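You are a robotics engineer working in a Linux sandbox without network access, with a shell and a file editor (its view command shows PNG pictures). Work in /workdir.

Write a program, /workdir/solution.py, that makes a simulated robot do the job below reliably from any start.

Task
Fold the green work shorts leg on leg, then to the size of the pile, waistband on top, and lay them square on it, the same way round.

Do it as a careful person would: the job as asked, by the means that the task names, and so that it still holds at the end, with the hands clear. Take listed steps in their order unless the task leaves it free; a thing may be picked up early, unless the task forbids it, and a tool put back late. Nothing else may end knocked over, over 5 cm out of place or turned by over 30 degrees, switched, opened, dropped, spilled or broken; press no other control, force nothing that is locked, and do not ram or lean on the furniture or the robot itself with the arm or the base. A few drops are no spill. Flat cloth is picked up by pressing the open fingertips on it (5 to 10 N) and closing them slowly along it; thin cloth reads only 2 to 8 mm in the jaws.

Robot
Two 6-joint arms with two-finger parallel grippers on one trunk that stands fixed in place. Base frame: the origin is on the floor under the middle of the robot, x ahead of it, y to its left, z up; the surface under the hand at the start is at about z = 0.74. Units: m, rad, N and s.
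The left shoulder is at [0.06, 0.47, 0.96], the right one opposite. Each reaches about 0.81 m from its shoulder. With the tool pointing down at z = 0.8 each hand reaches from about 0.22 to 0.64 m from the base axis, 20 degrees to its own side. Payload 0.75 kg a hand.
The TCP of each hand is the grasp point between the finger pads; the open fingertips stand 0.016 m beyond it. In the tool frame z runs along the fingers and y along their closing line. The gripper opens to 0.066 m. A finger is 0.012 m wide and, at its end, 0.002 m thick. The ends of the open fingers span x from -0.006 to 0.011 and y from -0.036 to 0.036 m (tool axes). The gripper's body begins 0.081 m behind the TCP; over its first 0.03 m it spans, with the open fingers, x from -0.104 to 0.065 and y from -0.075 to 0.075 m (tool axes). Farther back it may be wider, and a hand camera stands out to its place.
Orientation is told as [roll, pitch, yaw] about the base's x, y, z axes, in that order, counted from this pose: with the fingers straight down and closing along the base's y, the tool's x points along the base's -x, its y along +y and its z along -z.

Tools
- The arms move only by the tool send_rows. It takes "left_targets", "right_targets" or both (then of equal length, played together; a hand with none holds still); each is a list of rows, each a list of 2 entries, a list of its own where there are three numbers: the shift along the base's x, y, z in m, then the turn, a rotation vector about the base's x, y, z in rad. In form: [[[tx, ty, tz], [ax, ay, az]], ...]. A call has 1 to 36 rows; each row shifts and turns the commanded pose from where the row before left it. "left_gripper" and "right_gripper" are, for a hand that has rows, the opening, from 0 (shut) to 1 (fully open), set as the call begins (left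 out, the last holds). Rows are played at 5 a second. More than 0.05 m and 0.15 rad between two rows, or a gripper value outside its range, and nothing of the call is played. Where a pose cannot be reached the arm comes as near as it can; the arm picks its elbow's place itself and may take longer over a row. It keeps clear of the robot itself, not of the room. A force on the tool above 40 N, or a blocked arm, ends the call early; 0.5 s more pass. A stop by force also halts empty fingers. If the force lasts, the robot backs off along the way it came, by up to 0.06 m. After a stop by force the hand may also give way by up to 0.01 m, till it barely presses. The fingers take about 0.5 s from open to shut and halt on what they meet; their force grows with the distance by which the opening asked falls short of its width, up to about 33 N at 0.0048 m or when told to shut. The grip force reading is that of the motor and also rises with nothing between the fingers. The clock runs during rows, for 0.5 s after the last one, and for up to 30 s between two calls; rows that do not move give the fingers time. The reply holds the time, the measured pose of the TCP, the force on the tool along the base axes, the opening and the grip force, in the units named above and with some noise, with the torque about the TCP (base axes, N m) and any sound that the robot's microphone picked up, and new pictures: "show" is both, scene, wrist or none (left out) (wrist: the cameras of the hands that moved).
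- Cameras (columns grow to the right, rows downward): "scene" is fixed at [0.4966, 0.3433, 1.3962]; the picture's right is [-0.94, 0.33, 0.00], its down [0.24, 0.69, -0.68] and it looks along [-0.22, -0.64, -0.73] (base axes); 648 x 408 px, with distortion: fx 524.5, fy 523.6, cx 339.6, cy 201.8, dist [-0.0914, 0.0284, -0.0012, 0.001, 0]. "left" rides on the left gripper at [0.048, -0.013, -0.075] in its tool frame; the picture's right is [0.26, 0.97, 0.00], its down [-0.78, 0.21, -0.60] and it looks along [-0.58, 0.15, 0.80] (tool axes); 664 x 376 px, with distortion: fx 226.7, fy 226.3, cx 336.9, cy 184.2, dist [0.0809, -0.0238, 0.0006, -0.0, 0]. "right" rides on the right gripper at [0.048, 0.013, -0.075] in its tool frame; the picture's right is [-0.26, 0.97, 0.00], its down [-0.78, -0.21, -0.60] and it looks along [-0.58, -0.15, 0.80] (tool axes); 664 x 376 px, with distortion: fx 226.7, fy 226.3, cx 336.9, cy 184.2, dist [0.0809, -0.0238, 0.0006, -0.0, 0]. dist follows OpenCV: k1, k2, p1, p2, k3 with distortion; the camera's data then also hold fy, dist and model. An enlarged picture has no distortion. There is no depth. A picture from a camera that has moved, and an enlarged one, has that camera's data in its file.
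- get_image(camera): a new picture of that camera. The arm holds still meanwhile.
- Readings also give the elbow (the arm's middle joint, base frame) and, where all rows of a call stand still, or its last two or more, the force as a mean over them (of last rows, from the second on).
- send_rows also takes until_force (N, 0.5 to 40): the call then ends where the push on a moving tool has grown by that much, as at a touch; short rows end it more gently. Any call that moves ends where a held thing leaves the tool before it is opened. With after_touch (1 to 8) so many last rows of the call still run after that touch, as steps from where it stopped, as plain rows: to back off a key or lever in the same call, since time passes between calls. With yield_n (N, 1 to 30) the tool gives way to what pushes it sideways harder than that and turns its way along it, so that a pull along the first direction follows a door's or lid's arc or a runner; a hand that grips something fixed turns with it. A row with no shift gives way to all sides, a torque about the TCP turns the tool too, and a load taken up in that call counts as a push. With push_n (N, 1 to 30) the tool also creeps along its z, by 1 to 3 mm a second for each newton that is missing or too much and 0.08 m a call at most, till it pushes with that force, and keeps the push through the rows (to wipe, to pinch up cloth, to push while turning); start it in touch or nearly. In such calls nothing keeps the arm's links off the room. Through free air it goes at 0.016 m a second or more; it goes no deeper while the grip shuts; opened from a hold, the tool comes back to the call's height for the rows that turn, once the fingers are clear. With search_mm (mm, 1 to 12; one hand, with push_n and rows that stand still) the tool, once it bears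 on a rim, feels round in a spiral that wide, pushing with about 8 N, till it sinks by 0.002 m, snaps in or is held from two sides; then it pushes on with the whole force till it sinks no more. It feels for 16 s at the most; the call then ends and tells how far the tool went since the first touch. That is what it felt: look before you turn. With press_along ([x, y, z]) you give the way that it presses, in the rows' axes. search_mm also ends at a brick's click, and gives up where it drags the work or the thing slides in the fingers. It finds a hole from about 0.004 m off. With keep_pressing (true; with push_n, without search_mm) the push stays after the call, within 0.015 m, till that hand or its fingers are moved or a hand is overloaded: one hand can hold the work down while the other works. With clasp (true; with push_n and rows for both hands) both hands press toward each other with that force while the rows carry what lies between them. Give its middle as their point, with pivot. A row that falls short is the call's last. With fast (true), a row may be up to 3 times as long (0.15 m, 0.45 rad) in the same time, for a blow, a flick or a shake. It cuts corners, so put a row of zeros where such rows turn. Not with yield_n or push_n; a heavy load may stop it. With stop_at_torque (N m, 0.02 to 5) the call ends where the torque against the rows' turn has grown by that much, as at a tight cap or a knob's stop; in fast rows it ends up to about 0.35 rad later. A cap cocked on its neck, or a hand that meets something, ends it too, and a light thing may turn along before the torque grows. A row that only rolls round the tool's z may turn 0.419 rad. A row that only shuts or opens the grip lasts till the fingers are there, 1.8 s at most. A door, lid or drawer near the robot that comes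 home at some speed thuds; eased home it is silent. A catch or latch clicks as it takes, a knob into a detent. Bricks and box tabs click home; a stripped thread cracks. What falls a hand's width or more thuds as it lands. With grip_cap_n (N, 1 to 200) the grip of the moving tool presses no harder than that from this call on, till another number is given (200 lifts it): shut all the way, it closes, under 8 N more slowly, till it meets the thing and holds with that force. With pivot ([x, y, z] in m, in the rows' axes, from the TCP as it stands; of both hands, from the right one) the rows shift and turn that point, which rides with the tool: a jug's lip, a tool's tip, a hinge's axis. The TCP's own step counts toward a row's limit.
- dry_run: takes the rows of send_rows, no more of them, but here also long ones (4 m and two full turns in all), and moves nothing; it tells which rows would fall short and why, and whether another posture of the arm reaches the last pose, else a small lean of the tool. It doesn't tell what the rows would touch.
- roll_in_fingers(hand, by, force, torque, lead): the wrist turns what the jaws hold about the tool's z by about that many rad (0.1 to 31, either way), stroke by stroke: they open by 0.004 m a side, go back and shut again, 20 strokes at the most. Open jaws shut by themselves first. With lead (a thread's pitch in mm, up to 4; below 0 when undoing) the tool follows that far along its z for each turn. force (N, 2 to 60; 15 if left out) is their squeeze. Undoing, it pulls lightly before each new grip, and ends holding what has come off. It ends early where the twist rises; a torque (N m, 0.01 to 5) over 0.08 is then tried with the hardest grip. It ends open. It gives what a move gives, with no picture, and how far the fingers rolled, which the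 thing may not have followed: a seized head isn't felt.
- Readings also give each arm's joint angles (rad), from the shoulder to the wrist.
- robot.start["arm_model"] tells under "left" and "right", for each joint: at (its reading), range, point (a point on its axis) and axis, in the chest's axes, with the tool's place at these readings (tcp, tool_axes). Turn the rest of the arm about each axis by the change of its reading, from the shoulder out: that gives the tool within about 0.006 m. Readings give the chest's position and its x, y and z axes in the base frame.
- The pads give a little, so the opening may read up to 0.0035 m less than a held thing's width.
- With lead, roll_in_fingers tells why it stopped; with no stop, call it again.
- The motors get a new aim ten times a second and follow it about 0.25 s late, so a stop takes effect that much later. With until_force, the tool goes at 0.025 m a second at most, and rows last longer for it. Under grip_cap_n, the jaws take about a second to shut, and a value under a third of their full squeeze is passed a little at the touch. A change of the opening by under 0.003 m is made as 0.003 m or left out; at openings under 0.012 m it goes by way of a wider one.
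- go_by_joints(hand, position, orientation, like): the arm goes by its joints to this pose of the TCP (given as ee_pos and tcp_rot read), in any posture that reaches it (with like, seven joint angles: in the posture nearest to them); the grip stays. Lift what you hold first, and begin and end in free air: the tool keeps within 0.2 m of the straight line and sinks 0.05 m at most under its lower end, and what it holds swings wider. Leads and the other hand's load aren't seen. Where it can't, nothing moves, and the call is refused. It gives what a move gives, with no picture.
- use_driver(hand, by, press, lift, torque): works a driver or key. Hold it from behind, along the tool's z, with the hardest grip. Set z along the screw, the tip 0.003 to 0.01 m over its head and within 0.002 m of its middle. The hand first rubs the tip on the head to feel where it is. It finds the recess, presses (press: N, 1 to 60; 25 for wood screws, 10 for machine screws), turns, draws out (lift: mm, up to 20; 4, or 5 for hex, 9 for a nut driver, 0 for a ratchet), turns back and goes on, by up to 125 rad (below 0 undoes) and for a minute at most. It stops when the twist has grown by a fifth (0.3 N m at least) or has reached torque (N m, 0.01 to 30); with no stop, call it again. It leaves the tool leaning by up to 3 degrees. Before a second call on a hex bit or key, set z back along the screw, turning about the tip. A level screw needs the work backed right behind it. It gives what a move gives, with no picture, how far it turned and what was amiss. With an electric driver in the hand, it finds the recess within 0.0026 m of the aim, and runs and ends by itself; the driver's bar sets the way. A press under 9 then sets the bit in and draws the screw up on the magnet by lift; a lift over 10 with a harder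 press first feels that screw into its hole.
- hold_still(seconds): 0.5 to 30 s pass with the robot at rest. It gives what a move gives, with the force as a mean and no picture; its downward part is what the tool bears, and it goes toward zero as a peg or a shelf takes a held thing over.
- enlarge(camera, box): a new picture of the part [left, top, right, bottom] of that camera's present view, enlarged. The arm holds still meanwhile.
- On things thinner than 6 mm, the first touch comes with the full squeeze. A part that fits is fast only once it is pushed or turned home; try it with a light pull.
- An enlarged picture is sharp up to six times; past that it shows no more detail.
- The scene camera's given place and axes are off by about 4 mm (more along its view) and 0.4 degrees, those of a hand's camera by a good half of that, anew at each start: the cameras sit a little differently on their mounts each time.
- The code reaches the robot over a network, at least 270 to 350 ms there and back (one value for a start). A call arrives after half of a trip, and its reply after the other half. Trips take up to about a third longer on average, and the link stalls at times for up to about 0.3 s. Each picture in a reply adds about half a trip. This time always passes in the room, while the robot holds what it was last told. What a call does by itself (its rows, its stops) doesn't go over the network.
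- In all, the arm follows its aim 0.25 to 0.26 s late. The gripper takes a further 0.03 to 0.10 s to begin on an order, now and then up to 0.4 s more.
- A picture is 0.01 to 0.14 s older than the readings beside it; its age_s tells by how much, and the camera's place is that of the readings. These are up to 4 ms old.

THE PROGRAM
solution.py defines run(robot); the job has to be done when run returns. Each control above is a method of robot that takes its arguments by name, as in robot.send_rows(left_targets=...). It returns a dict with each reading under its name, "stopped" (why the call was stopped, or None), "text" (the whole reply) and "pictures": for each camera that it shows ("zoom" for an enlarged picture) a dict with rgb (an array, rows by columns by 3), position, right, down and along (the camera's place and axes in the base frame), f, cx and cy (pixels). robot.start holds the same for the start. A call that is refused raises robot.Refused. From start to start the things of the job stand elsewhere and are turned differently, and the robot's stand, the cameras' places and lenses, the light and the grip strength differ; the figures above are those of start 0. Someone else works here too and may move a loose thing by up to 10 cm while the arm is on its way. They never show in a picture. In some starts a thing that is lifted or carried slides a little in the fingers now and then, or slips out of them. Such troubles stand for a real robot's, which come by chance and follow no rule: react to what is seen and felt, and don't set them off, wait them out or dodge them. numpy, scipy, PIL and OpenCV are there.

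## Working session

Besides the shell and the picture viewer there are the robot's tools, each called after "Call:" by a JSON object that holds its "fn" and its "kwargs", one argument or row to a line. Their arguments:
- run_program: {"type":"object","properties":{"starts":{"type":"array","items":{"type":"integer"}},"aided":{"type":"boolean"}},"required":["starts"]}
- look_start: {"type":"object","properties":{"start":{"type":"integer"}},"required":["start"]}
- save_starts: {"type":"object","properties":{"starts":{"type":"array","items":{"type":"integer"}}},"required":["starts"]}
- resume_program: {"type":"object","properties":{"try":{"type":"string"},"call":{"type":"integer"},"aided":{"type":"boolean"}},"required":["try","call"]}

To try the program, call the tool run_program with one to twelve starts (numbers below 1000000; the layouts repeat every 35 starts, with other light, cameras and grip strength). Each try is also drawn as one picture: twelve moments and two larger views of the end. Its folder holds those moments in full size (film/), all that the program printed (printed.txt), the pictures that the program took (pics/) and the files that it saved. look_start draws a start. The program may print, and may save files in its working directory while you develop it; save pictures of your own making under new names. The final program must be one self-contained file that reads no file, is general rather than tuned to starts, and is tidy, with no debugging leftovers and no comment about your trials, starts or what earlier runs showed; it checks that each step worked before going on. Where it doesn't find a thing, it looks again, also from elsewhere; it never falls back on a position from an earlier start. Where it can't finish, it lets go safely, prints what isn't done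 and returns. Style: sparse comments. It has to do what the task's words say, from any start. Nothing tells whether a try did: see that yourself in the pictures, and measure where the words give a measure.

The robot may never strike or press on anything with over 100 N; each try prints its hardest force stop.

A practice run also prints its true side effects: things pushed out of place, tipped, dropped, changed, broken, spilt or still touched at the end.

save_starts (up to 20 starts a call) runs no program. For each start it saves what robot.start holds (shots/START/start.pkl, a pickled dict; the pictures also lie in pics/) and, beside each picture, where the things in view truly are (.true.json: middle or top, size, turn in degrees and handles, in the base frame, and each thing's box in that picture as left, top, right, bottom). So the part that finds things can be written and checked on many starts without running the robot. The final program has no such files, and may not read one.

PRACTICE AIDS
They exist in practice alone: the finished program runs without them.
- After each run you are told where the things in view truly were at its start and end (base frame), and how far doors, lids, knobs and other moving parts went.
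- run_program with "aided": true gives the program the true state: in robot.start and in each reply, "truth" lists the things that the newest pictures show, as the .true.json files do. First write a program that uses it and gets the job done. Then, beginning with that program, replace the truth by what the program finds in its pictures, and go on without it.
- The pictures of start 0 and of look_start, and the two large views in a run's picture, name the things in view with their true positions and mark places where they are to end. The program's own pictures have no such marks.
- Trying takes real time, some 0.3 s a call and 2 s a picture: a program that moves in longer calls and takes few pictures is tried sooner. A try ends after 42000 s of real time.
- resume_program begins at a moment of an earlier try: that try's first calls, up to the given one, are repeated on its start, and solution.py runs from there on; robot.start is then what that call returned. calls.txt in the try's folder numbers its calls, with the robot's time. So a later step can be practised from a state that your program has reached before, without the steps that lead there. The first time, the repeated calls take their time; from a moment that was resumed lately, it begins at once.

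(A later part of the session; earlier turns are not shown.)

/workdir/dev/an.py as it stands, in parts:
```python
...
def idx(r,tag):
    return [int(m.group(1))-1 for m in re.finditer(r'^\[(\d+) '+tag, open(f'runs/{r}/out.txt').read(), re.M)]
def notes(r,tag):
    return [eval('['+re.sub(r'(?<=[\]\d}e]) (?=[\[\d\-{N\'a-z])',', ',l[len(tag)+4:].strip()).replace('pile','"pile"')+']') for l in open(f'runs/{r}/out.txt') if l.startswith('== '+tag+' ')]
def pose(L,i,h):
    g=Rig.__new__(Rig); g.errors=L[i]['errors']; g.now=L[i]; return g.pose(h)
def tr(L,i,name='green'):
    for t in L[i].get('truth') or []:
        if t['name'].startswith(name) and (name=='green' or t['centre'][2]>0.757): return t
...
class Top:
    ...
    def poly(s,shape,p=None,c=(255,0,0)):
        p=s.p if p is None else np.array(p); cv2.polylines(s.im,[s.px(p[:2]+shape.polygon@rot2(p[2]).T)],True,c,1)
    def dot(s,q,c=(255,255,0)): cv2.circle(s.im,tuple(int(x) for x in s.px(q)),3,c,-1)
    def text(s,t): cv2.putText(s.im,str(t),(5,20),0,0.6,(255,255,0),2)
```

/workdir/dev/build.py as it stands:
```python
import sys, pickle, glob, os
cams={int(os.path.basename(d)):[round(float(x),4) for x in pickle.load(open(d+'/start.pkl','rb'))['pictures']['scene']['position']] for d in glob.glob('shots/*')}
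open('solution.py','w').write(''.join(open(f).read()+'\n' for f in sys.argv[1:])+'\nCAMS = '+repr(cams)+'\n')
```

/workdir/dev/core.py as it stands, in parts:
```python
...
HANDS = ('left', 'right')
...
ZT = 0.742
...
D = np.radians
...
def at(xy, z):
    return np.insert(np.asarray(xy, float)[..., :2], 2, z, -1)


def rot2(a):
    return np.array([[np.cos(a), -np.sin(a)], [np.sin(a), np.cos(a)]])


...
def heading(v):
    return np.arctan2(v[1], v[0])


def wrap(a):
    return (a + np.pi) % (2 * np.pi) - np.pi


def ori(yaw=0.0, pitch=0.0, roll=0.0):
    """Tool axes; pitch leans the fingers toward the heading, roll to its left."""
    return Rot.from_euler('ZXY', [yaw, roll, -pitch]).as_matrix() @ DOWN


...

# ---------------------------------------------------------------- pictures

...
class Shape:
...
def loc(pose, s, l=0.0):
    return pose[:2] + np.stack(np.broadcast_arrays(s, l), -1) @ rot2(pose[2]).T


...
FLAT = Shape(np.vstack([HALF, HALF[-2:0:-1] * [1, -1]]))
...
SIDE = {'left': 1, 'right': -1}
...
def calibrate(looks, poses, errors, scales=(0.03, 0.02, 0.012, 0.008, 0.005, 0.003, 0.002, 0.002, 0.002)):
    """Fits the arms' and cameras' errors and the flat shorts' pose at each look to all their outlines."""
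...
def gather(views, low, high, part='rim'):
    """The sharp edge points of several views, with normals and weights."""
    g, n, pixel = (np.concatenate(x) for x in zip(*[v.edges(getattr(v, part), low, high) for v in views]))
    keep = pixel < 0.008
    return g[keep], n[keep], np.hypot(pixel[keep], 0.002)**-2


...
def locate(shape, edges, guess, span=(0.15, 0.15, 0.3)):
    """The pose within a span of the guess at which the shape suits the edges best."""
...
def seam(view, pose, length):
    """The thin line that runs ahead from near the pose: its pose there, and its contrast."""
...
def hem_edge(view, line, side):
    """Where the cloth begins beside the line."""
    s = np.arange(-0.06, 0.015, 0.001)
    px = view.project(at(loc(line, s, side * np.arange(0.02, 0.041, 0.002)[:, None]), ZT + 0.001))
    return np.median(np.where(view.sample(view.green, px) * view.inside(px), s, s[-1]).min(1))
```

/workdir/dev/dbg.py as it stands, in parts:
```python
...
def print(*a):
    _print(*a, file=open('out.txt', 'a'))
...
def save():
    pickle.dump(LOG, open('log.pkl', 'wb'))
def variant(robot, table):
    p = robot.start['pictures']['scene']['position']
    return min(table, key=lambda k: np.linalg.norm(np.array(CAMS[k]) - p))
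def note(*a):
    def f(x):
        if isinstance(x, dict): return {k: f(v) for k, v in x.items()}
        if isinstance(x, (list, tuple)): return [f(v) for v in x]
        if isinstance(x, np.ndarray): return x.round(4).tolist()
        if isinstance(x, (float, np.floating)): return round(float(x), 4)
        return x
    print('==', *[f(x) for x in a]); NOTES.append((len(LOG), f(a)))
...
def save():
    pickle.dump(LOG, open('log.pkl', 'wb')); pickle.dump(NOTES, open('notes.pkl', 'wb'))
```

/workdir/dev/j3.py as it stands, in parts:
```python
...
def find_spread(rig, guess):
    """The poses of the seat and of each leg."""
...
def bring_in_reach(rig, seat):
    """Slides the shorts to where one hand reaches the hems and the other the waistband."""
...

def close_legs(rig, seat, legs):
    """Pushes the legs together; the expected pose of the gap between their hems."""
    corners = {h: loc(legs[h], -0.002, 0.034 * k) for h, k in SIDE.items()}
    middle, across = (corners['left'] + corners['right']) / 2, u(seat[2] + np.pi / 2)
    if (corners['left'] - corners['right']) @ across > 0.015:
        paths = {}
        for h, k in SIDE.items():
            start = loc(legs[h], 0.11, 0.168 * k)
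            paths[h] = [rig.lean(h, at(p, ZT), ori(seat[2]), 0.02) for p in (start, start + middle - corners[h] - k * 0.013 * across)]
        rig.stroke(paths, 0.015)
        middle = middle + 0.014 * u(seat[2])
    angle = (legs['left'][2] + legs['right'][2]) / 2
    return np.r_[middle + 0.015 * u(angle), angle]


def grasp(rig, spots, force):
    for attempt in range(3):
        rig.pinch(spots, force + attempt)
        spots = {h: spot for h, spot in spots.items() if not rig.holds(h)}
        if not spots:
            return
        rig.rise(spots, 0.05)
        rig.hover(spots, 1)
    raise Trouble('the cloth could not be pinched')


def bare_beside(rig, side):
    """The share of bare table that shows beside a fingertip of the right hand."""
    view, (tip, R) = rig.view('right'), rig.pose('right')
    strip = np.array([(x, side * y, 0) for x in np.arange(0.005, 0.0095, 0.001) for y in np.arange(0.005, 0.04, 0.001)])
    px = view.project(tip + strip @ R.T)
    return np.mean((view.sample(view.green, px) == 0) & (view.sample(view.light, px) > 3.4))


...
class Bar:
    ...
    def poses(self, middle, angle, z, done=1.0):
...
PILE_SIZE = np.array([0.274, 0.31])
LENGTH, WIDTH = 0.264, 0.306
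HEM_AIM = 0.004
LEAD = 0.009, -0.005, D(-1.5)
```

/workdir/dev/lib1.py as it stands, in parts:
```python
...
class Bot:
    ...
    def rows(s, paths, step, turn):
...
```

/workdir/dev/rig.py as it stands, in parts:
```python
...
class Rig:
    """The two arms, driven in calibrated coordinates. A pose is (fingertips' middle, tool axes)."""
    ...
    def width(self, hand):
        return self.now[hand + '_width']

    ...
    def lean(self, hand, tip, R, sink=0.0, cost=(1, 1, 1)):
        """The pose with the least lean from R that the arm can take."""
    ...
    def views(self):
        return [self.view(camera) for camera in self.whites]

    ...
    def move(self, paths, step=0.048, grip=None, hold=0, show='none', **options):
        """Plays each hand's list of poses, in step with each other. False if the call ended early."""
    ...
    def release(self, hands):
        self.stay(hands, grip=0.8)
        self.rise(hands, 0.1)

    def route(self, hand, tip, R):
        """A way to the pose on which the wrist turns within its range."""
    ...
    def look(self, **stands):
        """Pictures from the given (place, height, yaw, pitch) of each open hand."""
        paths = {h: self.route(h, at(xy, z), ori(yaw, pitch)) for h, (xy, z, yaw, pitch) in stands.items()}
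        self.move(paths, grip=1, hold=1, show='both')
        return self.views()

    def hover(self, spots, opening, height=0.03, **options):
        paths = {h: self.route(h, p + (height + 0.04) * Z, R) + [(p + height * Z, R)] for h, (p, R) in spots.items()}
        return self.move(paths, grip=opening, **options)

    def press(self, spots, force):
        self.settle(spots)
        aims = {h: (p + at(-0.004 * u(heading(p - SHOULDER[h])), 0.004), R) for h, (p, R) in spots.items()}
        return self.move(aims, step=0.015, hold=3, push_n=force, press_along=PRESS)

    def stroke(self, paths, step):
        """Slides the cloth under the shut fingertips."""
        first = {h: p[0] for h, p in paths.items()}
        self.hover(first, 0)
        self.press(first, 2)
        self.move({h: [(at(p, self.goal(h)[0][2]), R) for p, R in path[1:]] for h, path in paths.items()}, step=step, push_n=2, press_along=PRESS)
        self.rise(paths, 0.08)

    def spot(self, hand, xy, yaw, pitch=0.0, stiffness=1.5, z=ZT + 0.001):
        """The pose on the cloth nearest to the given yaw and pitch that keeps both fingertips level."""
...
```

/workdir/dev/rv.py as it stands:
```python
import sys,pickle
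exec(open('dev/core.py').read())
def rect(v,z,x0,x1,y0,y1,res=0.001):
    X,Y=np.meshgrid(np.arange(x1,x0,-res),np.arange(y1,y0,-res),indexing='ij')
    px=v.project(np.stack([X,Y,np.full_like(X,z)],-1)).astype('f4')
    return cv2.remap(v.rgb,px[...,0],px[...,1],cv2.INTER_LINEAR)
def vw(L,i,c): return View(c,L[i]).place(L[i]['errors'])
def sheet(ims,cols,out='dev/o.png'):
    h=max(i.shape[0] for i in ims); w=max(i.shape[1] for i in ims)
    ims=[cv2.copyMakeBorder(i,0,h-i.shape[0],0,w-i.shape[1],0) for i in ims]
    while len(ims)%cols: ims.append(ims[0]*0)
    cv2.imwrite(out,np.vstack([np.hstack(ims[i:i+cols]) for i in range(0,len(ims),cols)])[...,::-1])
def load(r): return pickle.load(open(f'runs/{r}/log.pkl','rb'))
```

Call:
{"fn": "run_program", "kwargs": {
  "starts": [22,23,25,27,30,32,34,24,29,5,0,15],
  "aided": true
}}

```text
start 22: the program ran to its end; ended at 133 s after 61 calls; force stops 0; side effects: none; picture: runs/019_start22/film.png
truly, at the start (base frame, m): green work shorts middle [0.468, 0.07, 0.743], its own corners (two of the hem, then the upper outer ends) [[0.23, 0.387, 0.746], [0.23, -0.247, 0.746], [0.71, -0.128, 0.747], [0.709, 0.265, 0.751]], the middle of its top edge [0.71, 0.07, 0.742], 100% lying open
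truly, at the end (base frame, m): green work shorts middle [0.489, -0.486, 0.782], its own corners (two of the hem, then the upper outer ends) [[0.633, -0.59, 0.781], [0.611, -0.607, 0.772], [0.65, -0.468, 0.791], [0.646, -0.48, 0.774]], the middle of its top edge [0.577, -0.312, 0.773], 31% lying open; folded work shorts middle [0.502, -0.485, 0.764], turned -64.0 degrees; folded work shorts middle [0.474, -0.477, 0.748], turned -67.0 degrees

start 23: the program ran to its end; ended at 131 s after 61 calls; force stops 0; side effects: none; picture: runs/019_start23/film.png
truly, at the start (base frame, m): green work shorts middle [0.418, -0.03, 0.743], its own corners (two of the hem, then the upper outer ends) [[0.18, 0.287, 0.746], [0.18, -0.347, 0.746], [0.659, -0.229, 0.747], [0.659, 0.164, 0.751]], the middle of its top edge [0.66, -0.03, 0.742], 100% lying open
truly, at the end (base frame, m): green work shorts middle [0.335, -0.542, 0.782], its own corners (two of the hem, then the upper outer ends) [[0.399, -0.714, 0.785], [0.351, -0.717, 0.773], [0.484, -0.61, 0.791], [0.47, -0.62, 0.776]], the middle of its top edge [0.498, -0.439, 0.774], 31% lying open; folded work shorts middle [0.351, -0.559, 0.764], turned -100.0 degrees; folded work shorts middle [0.336, -0.549, 0.748], turned -102.0 degrees

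start 25: the program ran to its end; ended at 136 s after 63 calls; force stops 0; side effects: none; picture: runs/019_start25/film.png
truly, at the start (base frame, m): green work shorts middle [0.461, 0.129, 0.743], its own corners (two of the hem, then the upper outer ends) [[0.237, 0.456, 0.747], [0.21, -0.178, 0.747], [0.694, -0.079, 0.747], [0.71, 0.313, 0.751]], the middle of its top edge [0.703, 0.119, 0.742], 100% lying open
truly, at the end (base frame, m): green work shorts middle [0.472, -0.433, 0.782], its own corners (two of the hem, then the upper outer ends) [[0.574, -0.578, 0.785], [0.541, -0.598, 0.774], [0.642, -0.458, 0.787], [0.625, -0.453, 0.773]], the middle of its top edge [0.599, -0.278, 0.783], 31% lying open; folded work shorts middle [0.485, -0.453, 0.764], turned -83.0 degrees; folded work shorts middle [0.467, -0.452, 0.748], turned -85.0 degrees

start 27: the program ran to its end; ended at 145 s after 63 calls; force stops 0; side effects: none; picture: runs/019_start27/film.png
truly, at the start (base frame, m): green work shorts middle [0.418, 0.02, 0.743], its own corners (two of the hem, then the upper outer ends) [[0.18, 0.337, 0.746], [0.18, -0.297, 0.746], [0.66, -0.178, 0.747], [0.659, 0.215, 0.751]], the middle of its top edge [0.66, 0.02, 0.742], 100% lying open
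truly, at the end (base frame, m): green work shorts middle [0.368, -0.52, 0.783], its own corners (two of the hem, then the upper outer ends) [[0.468, -0.663, 0.785], [0.44, -0.678, 0.773], [0.52, -0.571, 0.792], [0.515, -0.567, 0.775]], the middle of its top edge [0.506, -0.387, 0.778], 30% lying open; folded work shorts middle [0.377, -0.532, 0.764], turned -86.0 degrees; folded work shorts middle [0.358, -0.533, 0.748], turned -89.0 degrees

start 30: the program ran to its end; ended at 149 s after 63 calls; force stops 0; side effects: none; picture: runs/019_start30/film.png
truly, at the start (base frame, m): green work shorts middle [0.468, 0.07, 0.743], its own corners (two of the hem, then the upper outer ends) [[0.23, 0.387, 0.746], [0.23, -0.247, 0.746], [0.709, -0.129, 0.747], [0.709, 0.264, 0.751]], the middle of its top edge [0.71, 0.07, 0.742], 100% lying open
truly, at the end (base frame, m): green work shorts middle [0.426, -0.44, 0.782], its own corners (two of the hem, then the upper outer ends) [[0.529, -0.586, 0.78], [0.499, -0.6, 0.772], [0.585, -0.469, 0.79], [0.584, -0.468, 0.769]], the middle of its top edge [0.555, -0.289, 0.781], 31% lying open; folded work shorts middle [0.428, -0.451, 0.764], turned -79.0 degrees; folded work shorts middle [0.411, -0.449, 0.748], turned -82.0 degrees

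start 32: the program ran to its end; ended at 146 s after 63 calls; force stops 0; side effects: none; picture: runs/019_start32/film.png
truly, at the start (base frame, m): green work shorts middle [0.418, 0.02, 0.743], its own corners (two of the hem, then the upper outer ends) [[0.18, 0.337, 0.746], [0.18, -0.297, 0.746], [0.66, -0.178, 0.747], [0.659, 0.215, 0.751]], the middle of its top edge [0.66, 0.02, 0.742], 100% lying open
truly, at the end (base frame, m): green work shorts middle [0.447, -0.492, 0.782], its own corners (two of the hem, then the upper outer ends) [[0.505, -0.666, 0.783], [0.493, -0.661, 0.773], [0.593, -0.553, 0.792], [0.603, -0.545, 0.77]], the middle of its top edge [0.606, -0.376, 0.792], 31% lying open; folded work shorts middle [0.456, -0.506, 0.764], turned -93.0 degrees; folded work shorts middle [0.436, -0.503, 0.748], turned -95.0 degrees

start 34: the program ran to its end; ended at 90 s after 40 calls; force stops 0; side effects: none; picture: runs/019_start34/film.png
truly, at the start (base frame, m): green work shorts middle [0.455, 0.12, 0.743], its own corners (two of the hem, then the upper outer ends) [[0.219, 0.438, 0.746], [0.216, -0.196, 0.746], [0.696, -0.08, 0.747], [0.697, 0.313, 0.751]], the middle of its top edge [0.697, 0.119, 0.742], 100% lying open
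truly, at the end (base frame, m): green work shorts middle [0.461, 0.129, 0.745], its own corners (two of the hem, then the upper outer ends) [[0.162, 0.237, 0.743], [0.328, -0.194, 0.742], [0.752, 0.05, 0.745], [0.573, 0.401, 0.749]], the middle of its top edge [0.67, 0.232, 0.742], 87% lying open

start 24: the program ran to its end; ended at 139 s after 61 calls; force stops 0; side effects: none; picture: runs/019_start24/film.png
truly, at the start (base frame, m): green work shorts middle [0.518, 0.12, 0.743], its own corners (two of the hem, then the upper outer ends) [[0.28, 0.437, 0.746], [0.28, -0.197, 0.746], [0.76, -0.078, 0.747], [0.759, 0.315, 0.751]], the middle of its top edge [0.76, 0.12, 0.742], 100% lying open; folded work shorts middle [0.466, -0.44, 0.764], turned -88.0 degrees; folded work shorts middle [0.446, -0.443, 0.748], turned -91.0 degrees
truly, at the end (base frame, m): green work shorts middle [0.448, -0.425, 0.781], its own corners (two of the hem, then the upper outer ends) [[0.537, -0.58, 0.782], [0.514, -0.594, 0.773], [0.599, -0.471, 0.794], [0.599, -0.474, 0.778]], the middle of its top edge [0.594, -0.293, 0.781], 30% lying open; folded work shorts middle [0.465, -0.44, 0.764], turned -88.0 degrees; folded work shorts middle [0.446, -0.443, 0.748], turned -91.0 degrees

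start 29: the program ran to its end; ended at 140 s after 62 calls; force stops 0; side effects: none; picture: runs/019_start29/film.png
truly, at the start (base frame, m): green work shorts middle [0.418, 0.02, 0.743], its own corners (two of the hem, then the upper outer ends) [[0.18, 0.337, 0.746], [0.18, -0.297, 0.746], [0.659, -0.179, 0.747], [0.659, 0.214, 0.751]], the middle of its top edge [0.66, 0.02, 0.742], 100% lying open; folded work shorts middle [0.449, -0.499, 0.764], turned -73.0 degrees
truly, at the end (base frame, m): green work shorts middle [0.427, -0.487, 0.782], its own corners (two of the hem, then the upper outer ends) [[0.549, -0.619, 0.799], [0.543, -0.625, 0.773], [0.586, -0.496, 0.791], [0.589, -0.478, 0.775]], the middle of its top edge [0.523, -0.314, 0.788], 31% lying open; folded work shorts middle [0.449, -0.499, 0.764], turned -73.0 degrees; folded work shorts middle [0.428, -0.494, 0.748], turned -76.0 degrees

start 5: the program ran to its end; ended at 140 s after 63 calls; force stops 0; side effects: none; picture: runs/019_start5/film.png
truly, at the start (base frame, m): green work shorts middle [0.418, 0.02, 0.743], its own corners (two of the hem, then the upper outer ends) [[0.18, 0.337, 0.746], [0.18, -0.297, 0.746], [0.659, -0.179, 0.747], [0.659, 0.214, 0.751]], the middle of its top edge [0.66, 0.02, 0.742], 100% lying open; folded work shorts middle [0.479, -0.518, 0.764], turned -70.0 degrees; folded work shorts middle [0.455, -0.512, 0.748], turned -72.0 degrees
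truly, at the end (base frame, m): green work shorts middle [0.46, -0.509, 0.782], its own corners (two of the hem, then the upper outer ends) [[0.585, -0.639, 0.786], [0.57, -0.636, 0.773], [0.617, -0.513, 0.795], [0.621, -0.523, 0.775]], the middle of its top edge [0.573, -0.348, 0.773], 30% lying open; folded work shorts middle [0.479, -0.518, 0.764], turned -70.0 degrees; folded work shorts middle [0.455, -0.512, 0.748], turned -72.0 degrees; lid middle [0.75, -0.67, 1.006], turned -82.0 degrees; laundry detergent middle [0.75, -0.67, 0.881], turned -82.0 degrees

start 0: the program ran to its end; ended at 154 s after 62 calls; force stops 0; side effects: none; picture: runs/019_start0/film.png
truly, at the start (base frame, m): green work shorts middle [0.468, -0.08, 0.743], its own corners (two of the hem, then the upper outer ends) [[0.23, 0.237, 0.746], [0.23, -0.397, 0.746], [0.709, -0.279, 0.747], [0.709, 0.114, 0.751]], the middle of its top edge [0.71, -0.08, 0.742], 100% lying open
truly, at the end (base frame, m): green work shorts middle [0.507, -0.622, 0.782], its own corners (two of the hem, then the upper outer ends) [[0.56, -0.795, 0.787], [0.529, -0.798, 0.772], [0.646, -0.703, 0.796], [0.635, -0.707, 0.773]], the middle of its top edge [0.68, -0.535, 0.773], 31% lying open; folded work shorts middle [0.515, -0.634, 0.764], turned -100.0 degrees; folded work shorts middle [0.5, -0.624, 0.748], turned -102.0 degrees; laundry detergent middle [0.8, -0.77, 0.881], turned -82.0 degrees

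start 15: the program ran to its end; ended at 140 s after 63 calls; force stops 0; side effects: none; picture: runs/019_start15/film.png
truly, at the start (base frame, m): green work shorts middle [0.418, -0.03, 0.743], its own corners (two of the hem, then the upper outer ends) [[0.18, 0.287, 0.746], [0.18, -0.347, 0.746], [0.659, -0.229, 0.747], [0.659, 0.164, 0.751]], the middle of its top edge [0.66, -0.03, 0.742], 100% lying open; folded work shorts middle [0.388, -0.557, 0.764], turned -86.0 degrees; folded work shorts middle [0.369, -0.558, 0.748], turned -89.0 degrees
truly, at the end (base frame, m): green work shorts middle [0.375, -0.55, 0.782], its own corners (two of the hem, then the upper outer ends) [[0.45, -0.712, 0.791], [0.437, -0.709, 0.772], [0.525, -0.603, 0.799], [0.53, -0.59, 0.772]], the middle of its top edge [0.524, -0.414, 0.783], 31% lying open; folded work shorts middle [0.388, -0.557, 0.764], turned -86.0 degrees; folded work shorts middle [0.369, -0.558, 0.748], turned -89.0 degrees
```

```bash
cd /workdir; cat > /tmp/h1.py <<'E'
exec(open('dev/an.py').read())
import glob
mm=lambda x:np.round(1000*np.array(x)).astype(int).tolist()
ns=sys.argv[2:] or sorted((d.split('start')[1] for d in glob.glob(f'runs/{sys.argv[1]}_start*')),key=int)
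ims=[];rows=[]
for n in ns:
    r=sys.argv[1]+'_start'+n; L=load(r); NN=pickle.load(open(f'runs/{r}/notes.pkl','rb')); N={a[0]:(i,a) for i,a in NN}
    last=open(f'runs/{r}/out.txt').read().strip().split('\n')[-1]
    hems=[np.round(a[2],2).tolist() for i,a in NN if a[0]=='hems']
    if 'end' not in N: print(n,hems,last); continue
    e=N['end'][1]; pk=N['package'][1]; pile=np.array(N['halved'][1][5]); out=[n,'bare',hems,'pred',mm(N['line'][1][2:4]),'pk',mm(pk[2]),'hitch',mm(N['tow'][1][1]),'| end',mm(e[3]),mm(e[1]),round(e[2],1)]
    t=tr(L,len(L)-1)
    if t:
        P=[tr(L,i,'folded') for i in range(len(L)) if tr(L,i,'folded')][-1]
        g=lambda q:((np.array(q)[...,:2]-P['centre'][:2])@rot2(D(P['yaw']+90)))
        allp=g(t['corners']+t['own_corners']+[t['neck']]); lo,hi=allp.min(0),allp.max(0)
        ed=[hi[0]-.139,-.139-lo[0],hi[1]-.1585,-.1585-lo[1]]; rows.append(np.r_[hi-lo,ed,e[2]/1000])
        out+=['| true',mm(hi-lo),'w/f/s/o',mm(ed),'top',t['top_z']]
    print(*out,'' if last.startswith('The') else last[-50:])
    T=Top([vw(L,len(L)-2,'right'),vw(L,len(L)-1,'right')],pile,0.785,-0.19,0.19,-0.2,0.2,0.00125)
    T.im=np.clip(T.im*(170/np.percentile(T.im[...,1],85)),0,255).astype('u1')
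    T.poly(Shape([(-.139,-.1585),(.139,-.1585),(.139,.1585),(-.139,.1585)])); T.text(n); ims.append(T.im)
if rows: print('mean',mm(np.mean(rows,0)),'sd',mm(np.std(rows,0)))
sheet(ims,4)
E
python3 /tmp/h1.py 019; grep -h '^==\|Not' runs/019_start34/out.txt | cut -c1-220
```

```text
0 bare [[0.02, 0.0]] pred [289, 10] pk [283, 293] hitch [-117, -93] | end [272, 298] [3, 2] -2.7 | true [281, 304] w/f/s/o [12, -9, -13, 1] top 0.808 
5 bare [[0.03, 0.0]] pred [292, 8] pk [279, 295] hitch [-115, -90] | end [274, 298] [0, 6] -1.7 | true [283, 295] w/f/s/o [10, -5, -13, -9] top 0.814 
15 bare [[0.0, 0.0]] pred [282, 13] pk [275, 299] hitch [-114, -93] | end [274, 294] [0, 0] -2.9 | true [278, 302] w/f/s/o [7, -6, -15, 0] top 0.81 
22 bare [[0.06, 0.03]] pred [290, 9] pk [278, 293] hitch [-110, -93] | end [274, 292] [0, 1] -0.4 | true [273, 296] w/f/s/o [6, -10, -20, -1] top 0.809 
23 bare [[0.02, 0.01]] pred [287, 11] pk [280, 299] hitch [-115, -93] | end [275, 294] [-5, 6] 2.0 | true [275, 308] w/f/s/o [1, -3, -6, -3] top 0.808 
24 bare [[0.05, 0.07]] pred [291, 8] pk [272, 296] hitch [-111, -91] | end [269, 293] [-3, 6] 0.4 | true [266, 305] w/f/s/o [-4, -8, -9, -3] top 0.806 
25 bare [[0.0, 0.0]] pred [296, 5] pk [286, 311] hitch [-115, -94] | end [279, 301] [8, 9] 2.6 | true [284, 311] w/f/s/o [16, -10, 1, -8] top 0.81 
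27 bare [[0.0, 0.07]] pred [289, 10] pk [273, 290] hitch [-106, -94] | end [269, 290] [3, 5] -0.9 | true [263, 294] w/f/s/o [3, -18, -14, -8] top 0.809 
29 bare [[0.0, 0.01]] pred [288, 10] pk [272, 303] hitch [-117, -87] | end [276, 294] [-4, 9] 3.0 | true [272, 303] w/f/s/o [1, -7, -3, -11] top 0.808 
30 bare [[0.05, 0.02]] pred [284, 12] pk [286, 303] hitch [-106, -94] | end [270, 293] [13, 2] -0.3 | true [283, 305] w/f/s/o [18, -13, -14, 1] top 0.811 
32 bare [[0.01, 0.0]] pred [280, 15] pk [277, 307] hitch [-119, -92] | end [283, 297] [5, 5] 0.4 | true [277, 295] w/f/s/o [10, -11, -21, -1] top 0.812 
34 [[0.48, 0.01]] Not done: folding the shorts and laying them on the pile (the spread shorts could not be made out).
mean [276, 302, 7, -9, -12, -4, 0] sd [7, 5, 6, 4, 6, 4, 2]
== find pile [0.4949, -0.4807, 0.1536] [0.8474, 0.8329]
== survey [0.2142, 0.1193, 0.0016] [0.4949, -0.4807, 0.1536] [0.8151, 0.9881]
== find spread shorts [0.2323, 0.0614, 0.3868] [0.5539, 0.6062]
== flat [0.2244, 0.0632, 0.347] [0.5439, 0.6889] [0.2171, 0.1022, 0.1469] [0.3633, 0.6901] [0.2352, 0.0635, 0.3765] [0.6857, 0.8066]
== reach [0.0, 0.0] [0.2526, 0.0734] 0.6328
== hem [0.2557, 0.092, 0.2617] [0.2565, 0.0889, 0.2018] 0.2525 [0.2506, 0.1224] [0.2725, 0.0657]
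== hems 0.0069 [0.48, 0.0114] [0.0006, 0.002]
== find spread shorts [0.2372, 0.1545, 0.1618] [0.33, 0.5642]
== find spread shorts [0.2366, 0.151, 0.1636] [0.3657, 0.4866]
== flat [0.2176, 0.1242, 0.2232] [0.3412, 0.5325] [0.2792, 0.0373, 0.4353] [0.1408, 0.1481] [0.2474, 0.1597, 0.1169] [0.498, 0.7029]
== reach [0.0, 0.0198] [0.2468, 0.1308] 0.6371
== find spread shorts [0.2338, 0.0154, 0.4766] [0.2985, 0.4913]
== find spread shorts [0.2268, 0.0381, 0.4373] [0.3085, 0.4101]
== find spread shorts [0.227, 0.0309, 0.4499] [0.3176, 0.4132]
Not done: folding the shorts and laying them on the pile (the spread shorts could not be made out).
```

View /workdir/dev/o.png

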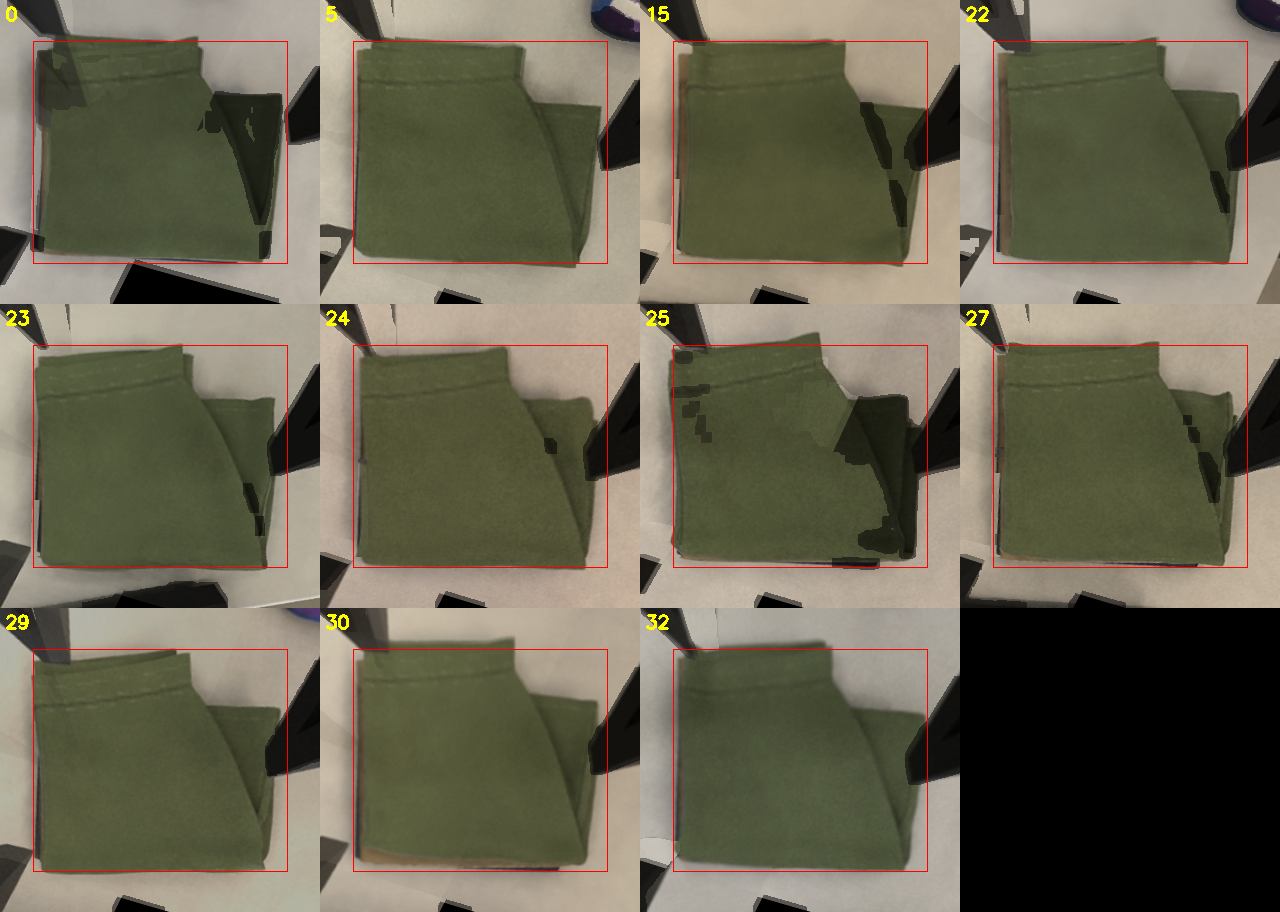

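```bash
cd /workdir; cat > /tmp/h2.py <<'E'
exec(open('dev/an.py').read())
r=sys.argv[1].replace('_','_start'); L=load(r); ims=[]
def br(im): return np.clip(im*(170/np.percentile(im[...,1],85)),0,255).astype('u1')
for a in sys.argv[2:]:
    k=int(a[:-1]); c={'s':'scene','l':'left','r':'right'}[a[-1]]
    if c in L[k-1]['pictures']:
        im=cv2.resize(br(L[k-1]['pictures'][c]['rgb']),None,fx=0.7,fy=0.7,interpolation=cv2.INTER_AREA); cv2.putText(im,a,(5,20),0,0.6,(255,255,0),2); ims.append(im)
sheet(ims,3)
E
grep '^\[' runs/019_start34/out.txt | cut -d' ' -f1-2 | tr '\n' ' '; sed -n '/stroke<slide/,/find_spread/p' runs/019_start34/out.txt | head -14 | cut -c1-200
```

```text
[1 look<survey] [2 look<survey] [3 hover<stroke] [4 press<stroke] [5 stroke<slide] [6 rise<stroke] [7 look<find_spread] [8 hover<stroke] [9 press<stroke] [10 stroke<close_legs] [11 rise<stroke] [12 take_hems<fold_legs] [13 hover<take_hems] [14 hover<take_hems] [15 press<pinch] [16 stay<pinch] [17 stay<pinch] [18 stay<pinch] [19 stay<pinch] [20 take_hems<fold_legs] [21 take_hems<fold_legs] [22 take_hems<fold_legs] [23 press<take_hems] [24 stay<release] [25 rise<release] [26 look<find_spread] [27 look<find] [28 look<find] [29 hover<stroke] [30 press<stroke] [31 stroke<slide] [32 rise<stroke] [33 look<find_spread] [34 look<find] [35 look<find] [36 look<find] [37 look<find] [38 stay<release] [39 rise<release] [5 stroke<slide] t=13.1 wall=157  
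    l [0.405 0.338 0.745] [11.2  0.5 -0.4] err [7. 0. 8.] [ 0.4 -0.5 -0.3] F [10.9, -2.8, 5.9] Tx -0.1 w 0.0
    r [ 0.49  -0.051  0.743] [11.1  3.3  3.1] err [-2.  4.  9.] [-0.8  0.2 -0. ] F [-17.9, -16.6, 8.5] Tx 0.14 w 0.0
[6 rise<stroke] t=14.3 wall=216  
    l [0.391 0.342 0.809] [11.2 -1.8  1.2] err [-7.  4. -8.] [-1.2  1.8 -0.3] F [-0.2, -0.2, -7.4] Tx 0.07 w 0.0
    r [ 0.487 -0.056  0.789] [11.   1.7  1.8] err [ -5.  -0. -26.] [ 0.7  2.4 -0. ] F [-2.5, -1.3, -6.2] Tx -0.17 w 0.0
[7 look<find_spread] t=16.5 wall=237  
[31 stroke<slide] t=64.8 wall=1074  
    l [0.403 0.343 0.744] [4.4 0.5 0.1] err [5. 5. 8.] [-0.1 -0.5  0.2] F [9.8, 0.2, 9.1] Tx -0.13 w 0.0
    r [ 0.489 -0.053  0.742] [4.9 3.  2.9] err [-3.  3.  8.] [-0.3  0.2 -0.2] F [-19.2, -15.5, 7.4] Tx 0.01 w 0.0
[32 rise<stroke] t=66.1 wall=1116  
    l [0.391 0.343 0.809] [ 4.4 -1.6  1.1] err [-7.  5. -7.] [-1.1  1.6  0.2] F [-0.3, -0.3, -7.6] Tx 0.15 w 0.0
    r [ 0.485 -0.063  0.785] [4.7 1.2 1.1] err [ -8.  -7. -30.] [ 1.9  2.5 -0. ] F [-2.2, -1.5, -6.9] Tx -0.19 w 0.0
[33 look<find_spread] t=68.3 wall=1124  
```

```bash
cd /workdir; python3 /tmp/h2.py 019_34 1s 7s 7r 13r 20r 21r 26s 26r 34s
```

```text
(no output)
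```

View /workdir/dev/o.png

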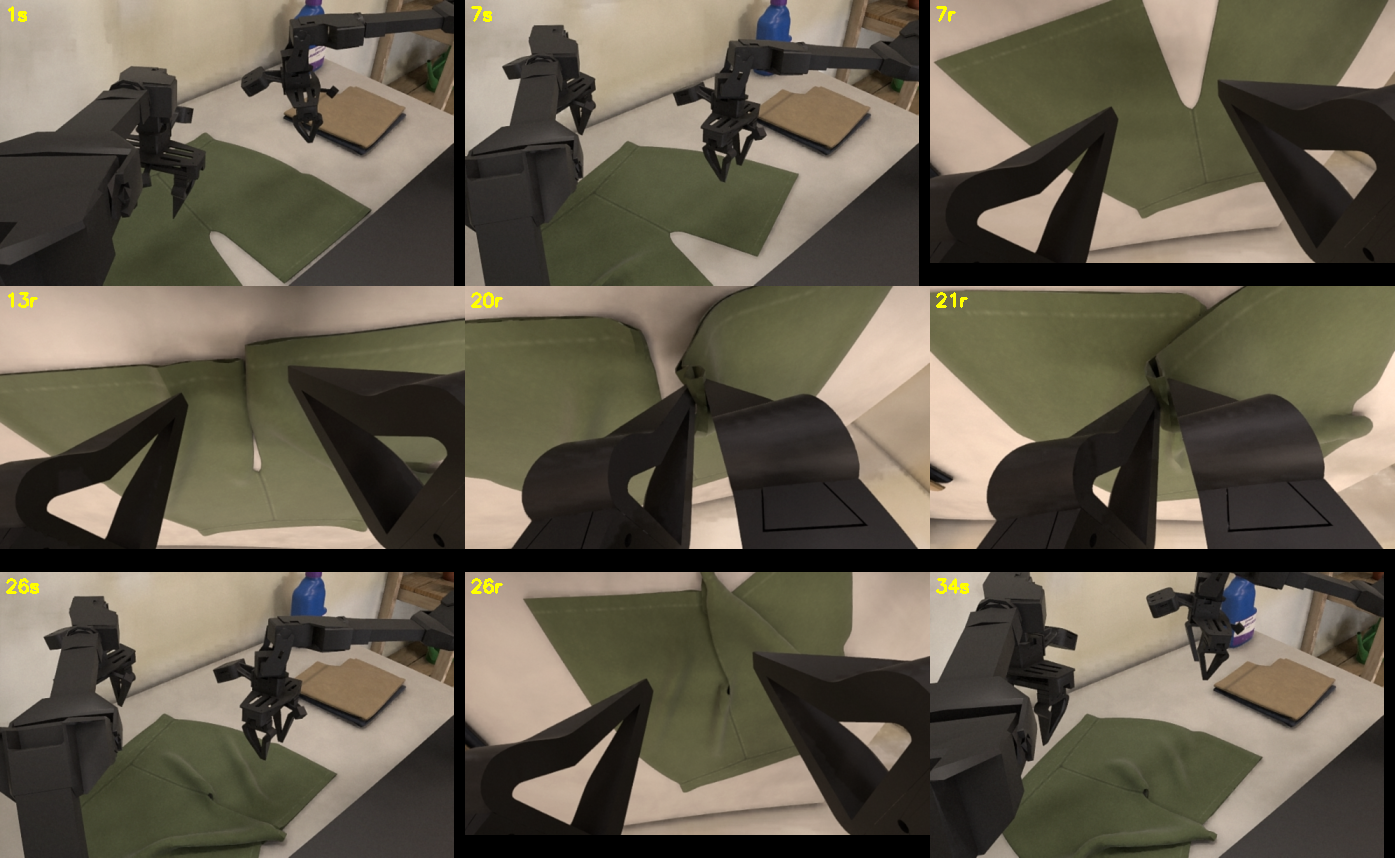

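```bash
cd /workdir; cat > /tmp/h3.py <<'E'
exec(open('dev/an.py').read())
import glob
mm=lambda x:np.round(1000*np.array(x)).astype(int).tolist()
for d in sorted(sum((glob.glob(f'runs/{b}_start*') for b in sys.argv[1:]),[])):
    r=d[5:]; NN=pickle.load(open(f'runs/{r}/notes.pkl','rb')); first=lambda k:([a for i,a in NN if a[0]==k] or [None])[0]
    f=first('flat'); seat=np.array(f[1]); g=lambda q:(np.array(q)[:2]-seat[:2])@rot2(seat[2]); h=first('hem'); s=first('survey'); hs=first('hems')
    print(r[:3],r[9:].rjust(3),'from',mm(s[1][:2]) if s else '','seat',mm(seat[:2]),round(np.degrees(seat[2])),'L',mm(g(loc(np.array(f[3]),0,.034))),round(np.degrees(f[3][2]-seat[2])),'R',mm(g(loc(np.array(f[5]),0,-.034))),round(np.degrees(f[5][2]-seat[2])),'sup',np.round([f[2][0],f[4][0],f[6][0]],1),'| pinch',mm(g(h[4])),mm(g(h[5])),round(np.degrees(h[2][2]-seat[2])),'w',mm(hs[1]))
E
python3 /tmp/h3.py 017 019
```

```text
017   0 from [232, -79] seat [230, 10] 20 L [12, 30] 1 R [8, -39] 3 sup [0.5 0.4 0.7] | pinch [37, 43] [39, -17] 1 w 8
017  11 from [182, -36] seat [210, 18] 17 L [8, 29] 3 R [18, -62] 10 sup [0.6 0.4 0.7] | pinch [45, 17] [44, -44] 10 w 5
017  13 from [210, 97] seat [222, 62] 20 L [12, 45] -5 R [11, -40] 3 sup [0.6 0.5 0.7] | pinch [45, 27] [44, -33] -1 w 5
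017  14 from [179, 17] seat [224, 20] 19 L [-1, 37] 0 R [7, -51] 6 sup [0.6 0.4 0.7] | pinch [37, 22] [38, -38] 3 w 5
017  15 from [180, -30] seat [207, 22] 16 L [12, 26] 2 R [19, -70] 12 sup [0.5 0.5 0.7] | pinch [51, -17] [51, -78] 9 w 3
017  18 from [178, 22] seat [217, 25] 18 L [4, 36] 0 R [13, -61] 9 sup [0.6 0.5 0.7] | pinch [40, 14] [38, -47] 8 w 5
017  19 from [282, 121] seat [259, 58] 24 L [37, 78] -16 R [24, -13] -5 sup [0.6 0.7 0.6] | pinch [55, 59] [54, -4] -18 w 3
017  33 from [180, 120] seat [188, 96] 10 L [12, 26] 0 R [37, -85] 14 sup [0.6 0.3 0.7] | pinch [51, 3] [59, -57] 9 w 5
017   5 from [184, 21] seat [212, 20] 17 L [-3, 35] 1 R [14, -55] 8 sup [0.5 0.3 0.7] | pinch [41, 19] [39, -41] 2 w 3
017   6 from [180, 20] seat [214, 22] 18 L [4, 35] -1 R [11, -63] 10 sup [0.5 0.4 0.7] | pinch [37, 10] [34, -50] 6 w 3
017   7 from [182, 17] seat [213, 23] 17 L [6, 35] 1 R [15, -60] 10 sup [0.6 0.4 0.7] | pinch [43, 13] [42, -48] 5 w 4
017   9 from [181, 25] seat [214, 30] 16 L [1, 34] 1 R [13, -59] 9 sup [0.5 0.4 0.7] | pinch [39, 15] [37, -46] 5 w 4
019   0 from [232, -79] seat [230, 10] 21 L [12, 30] 2 R [7, -39] 3 sup [0.5 0.4 0.7] | pinch [38, 28] [40, -32] 0 w 4
019  15 from [180, -30] seat [215, 18] 17 L [10, 28] 1 R [14, -63] 9 sup [0.5 0.5 0.7] | pinch [44, 12] [43, -48] 6 w 4
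019  22 from [230, 65] seat [230, 54] 21 L [11, 37] -2 R [8, -33] 2 sup [0.7 0.5 0.7] | pinch [41, 31] [39, -29] 0 w 4
019  23 from [180, -27] seat [225, 15] 20 L [2, 31] 2 R [8, -44] 3 sup [0.6 0.3 0.7] | pinch [36, 28] [34, -32] 3 w 4
019  24 from [279, 116] seat [256, 61] 22 L [40, 75] -15 R [26, -11] -6 sup [0.5 0.7 0.7] | pinch [66, 56] [55, -4] -19 w 6
019  25 from [226, 141] seat [229, 59] 20 L [28, 95] -17 R [16, -20] -1 sup [0.5 0.6 0.7] | pinch [47, 61] [49, -2] -15 w 4
019  27 from [178, 22] seat [209, 28] 16 L [6, 32] 1 R [17, -64] 10 sup [0.6 0.4 0.7] | pinch [38, 27] [43, -33] 7 w 4
019  29 from [181, 20] seat [212, 23] 17 L [9, 34] 0 R [16, -63] 10 sup [0.6 0.5 0.7] | pinch [40, 18] [39, -43] 9 w 4
019  30 from [228, 69] seat [230, 54] 20 L [7, 40] -1 R [7, -34] 2 sup [0.5 0.5 0.7] | pinch [41, 33] [38, -27] 2 w 4
019  32 from [180, 18] seat [212, 22] 18 L [4, 34] 0 R [12, -62] 9 sup [0.6 0.5 0.7] | pinch [39, 20] [36, -40] 3 w 4
019  34 from [214, 119] seat [224, 63] 20 L [13, 72] -11 R [11, -37] 2 sup [0.5 0.4 0.7] | pinch [45, 47] [46, -14] -8 w 7
019   5 from [184, 21] seat [213, 19] 17 L [-2, 37] 1 R [12, -54] 8 sup [0.5 0.3 0.7] | pinch [40, 25] [36, -35] 3 w 5
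```

```bash
cd /workdir; cat > /tmp/h4.py <<'E'
exec(open('dev/an.py').read())
mm=lambda x:np.round(1000*np.array(x)).astype(int).tolist()
ims=[]
for n in sys.argv[2:]:
    r=sys.argv[1]+'_start'+n; L=load(r); i=idx(r,'look<find_spread')[0]; t=tr(L,i); j=idx(r,'stroke<slide')[0]
    print(n,mm(t['own_corners']),'hands',mm(pose(L,j-1,'left')[0][:2]),mm(pose(L,j,'left')[0][:2]),mm(pose(L,j-1,'right')[0][:2]),mm(pose(L,j,'right')[0][:2]))
    T=Top([vw(L,i,'left'),vw(L,i,'right')],[0,0,0],0.743,0.08,0.82,-0.32,0.5,0.002)
    T.im=np.clip(T.im*(170/np.percentile(T.im[...,1],85)),0,255).astype('u1')
    for q in t['own_corners']: T.dot(q)
    for h in HANDS: T.dot(pose(L,j,h)[0],(255,0,0))
    T.text(n); ims.append(T.im)
sheet(ims,3)
E
python3 /tmp/h4.py 019 34 24 25 22 27 0
```

```text
34 [[189, 423, 744], [352, -228, 742], [744, 37, 745], [615, 409, 750]] hands [471, 320] [405, 338] [412, -81] [490, -51]
24 [[234, 430, 743], [363, -208, 742], [776, 60, 745], [630, 425, 750]] hands [576, 297] [464, 341] [439, -63] [478, -38]
25 [[210, 440, 744], [338, -224, 742], [742, 37, 745], [609, 408, 750]] hands [494, 331] [406, 338] [417, -69] [492, -49]
22 [[136, 360, 721], [356, -235, 742], [747, 39, 745], [613, 409, 750]] hands [487, 268] [405, 335] [431, -135] [495, -56]
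27 [[126, 328, 743], [373, -284, 742], [725, -29, 745], [619, 351, 750]] hands [415, 225] [383, 292] [398, -177] [512, -78]
0 [[136, 301, 705], [365, -283, 742], [746, -3, 745], [608, 367, 750]] hands [472, 121] [385, 286] [447, -282] [511, -88]
```

View /workdir/dev/o.png

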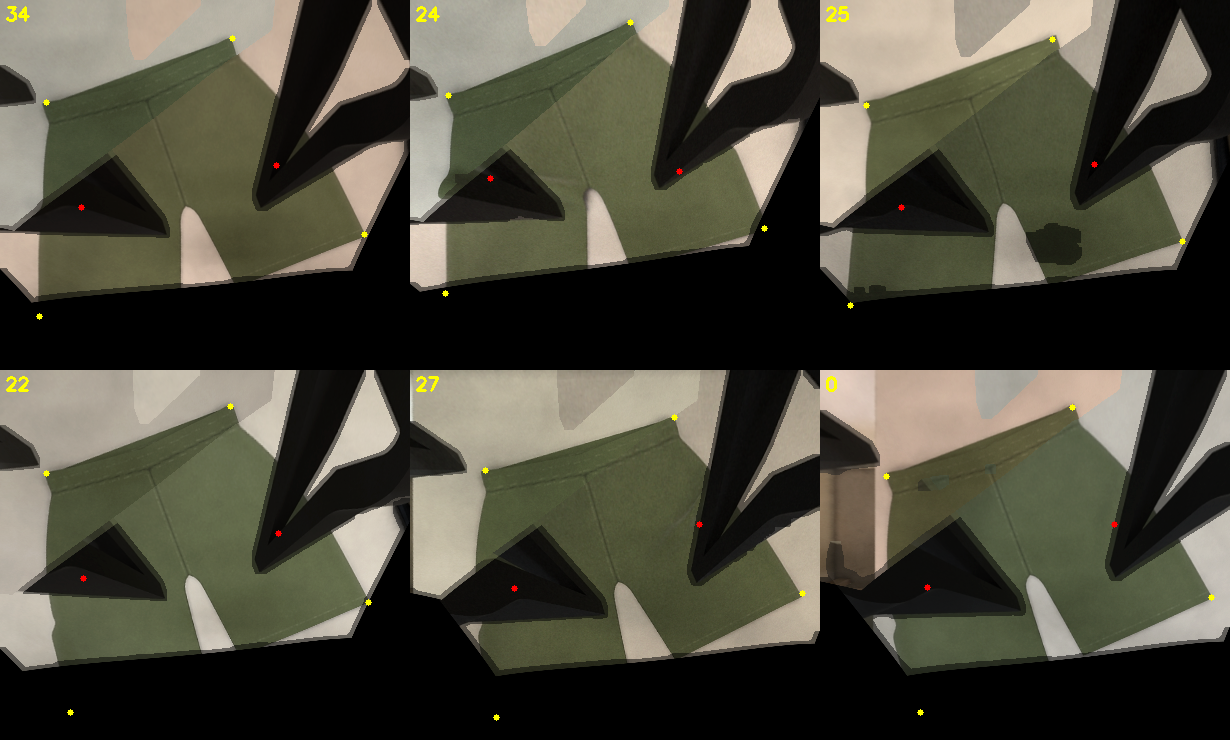

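```bash
cd /workdir; python3 - <<'E'
s=open('dev/j3.py').read()
a=s.index('def close_legs'); b=s.index('def grasp')
s=s[:a]+'''def close_legs(rig, seat, legs):
    """Draws each leg straight, then pushes the two together; the expected pose of the gap between their hems."""
    ways = {h: (loc(legs[h], 0.11, 0.168 * k), loc(seat, 0.116, 0.17 * k), loc(seat, 0.118, 0.121 * k)) for h, k in SIDE.items()}
    rig.stroke({h: [rig.lean(h, at(p, ZT), ori(seat[2]), 0.02) for p in way] for h, way in ways.items()}, 0.015)
    return np.r_[loc(seat, 0.037), seat[2]]


'''+s[b:]
s=s.replace("LENGTH, WIDTH = 0.264, 0.306","LENGTH, WIDTH = 0.263, 0.311").replace("LEAD = 0.009, -0.005, D(-1.5)","LEAD = 0.002, -0.002, D(-1.5)")
open('dev/j3.py','w').write(s)
E
cat > dev/x2.py <<'E'

def run(robot):
    T = {34: 0, 24: 0, 25: 0, 19: 0, 33: 0, 15: 0, 22: 0.02, 30: -0.02, 5: 0.02, 0: -0.02, 23: 0.02, 27: -0.02}
    k = variant(robot, T); miss = T[k]; print(k, T[k])
    rig = Rig(robot)
    try:
        looks = [rig.views()]
        looks.append(rig.look(left=([0.36, 0.25], 0.93, D(-50), D(-10)), right=([0.36, -0.1], 0.93, D(50), D(-10))))
        pose = locate(FLAT, gather(looks[0], ZT, ZT), np.array([0.22, 0.04, 0]))
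        rig.errors, poses = calibrate(looks, [pose] * 2, rig.errors)
        seat, legs = bring_in_reach(rig, poses[-1])
        for off in ([miss, 0] if miss else [0]):
            guess = close_legs(rig, seat, legs)
            rig.move({'left': rig.route('left', at(loc(seat, 0.3, 0.2), 0.93), ori(seat[2] + D(60), D(-5)))}, grip=1)
            rig.hover({'right': rig.spot('right', guess, seat[2], 0, 4)}, 1, 0.04, show='wrist', hold=1)
            view = rig.view('right')
            line, contrast = seam(view, guess, 0.06)
            line = line if contrast > 0.06 else guess
            left, right = (loc(line, hem_edge(view, line, k) + 0.016, 0.03 * k + HEM_AIM + off) for k in SIDE.values())
            yaw = seat[2] + np.clip(wrap(heading(left - right) - np.pi / 2 - seat[2]), -0.25, 0.25)
            spots = {'right': rig.spot('right', (left + right) / 2, yaw, 0, 4)}
            note('hem', guess, line, contrast, left, right)
            rig.hover(spots, 1, 0.025)
            grasp(rig, spots, 8)
            tip, R = rig.pose('right')
            aside = lambda s, l, z: rig.lean('right', at(loc(np.r_[tip[:2], seat[2]], s, l), ZT + z), R)
            note('shut', off, tip, seat)
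            rig.move({'right': aside(0.035, 0, 0.06)}, show='wrist')
            rig.move({'right': aside(0.05, 0, 0.08)}, show='wrist')
            if off:
                rig.move({'right': aside(-0.012, 0, 0.02)})
                rig.press({'right': aside(-0.008, 0, 0.002)}, 3)
                rig.release(['right'])
                seat, legs = find_spread(rig, seat)
            else:
                bare = []
                for side, shift in ((-1, 0.05), (1, -0.03)):
                    rig.move({'right': aside(0.025, shift, 0.115)}, show='wrist')
                    bare.append(bare_beside(rig, side))
                note('hems', rig.width('right'), bare)
    except Trouble as t:
        print('Not done', t)
    finally:
        save()
E
python3 dev/build.py dev/core.py dev/rig.py dev/dbg.py dev/j3.py dev/x2.py
```

```text
(no output)
```

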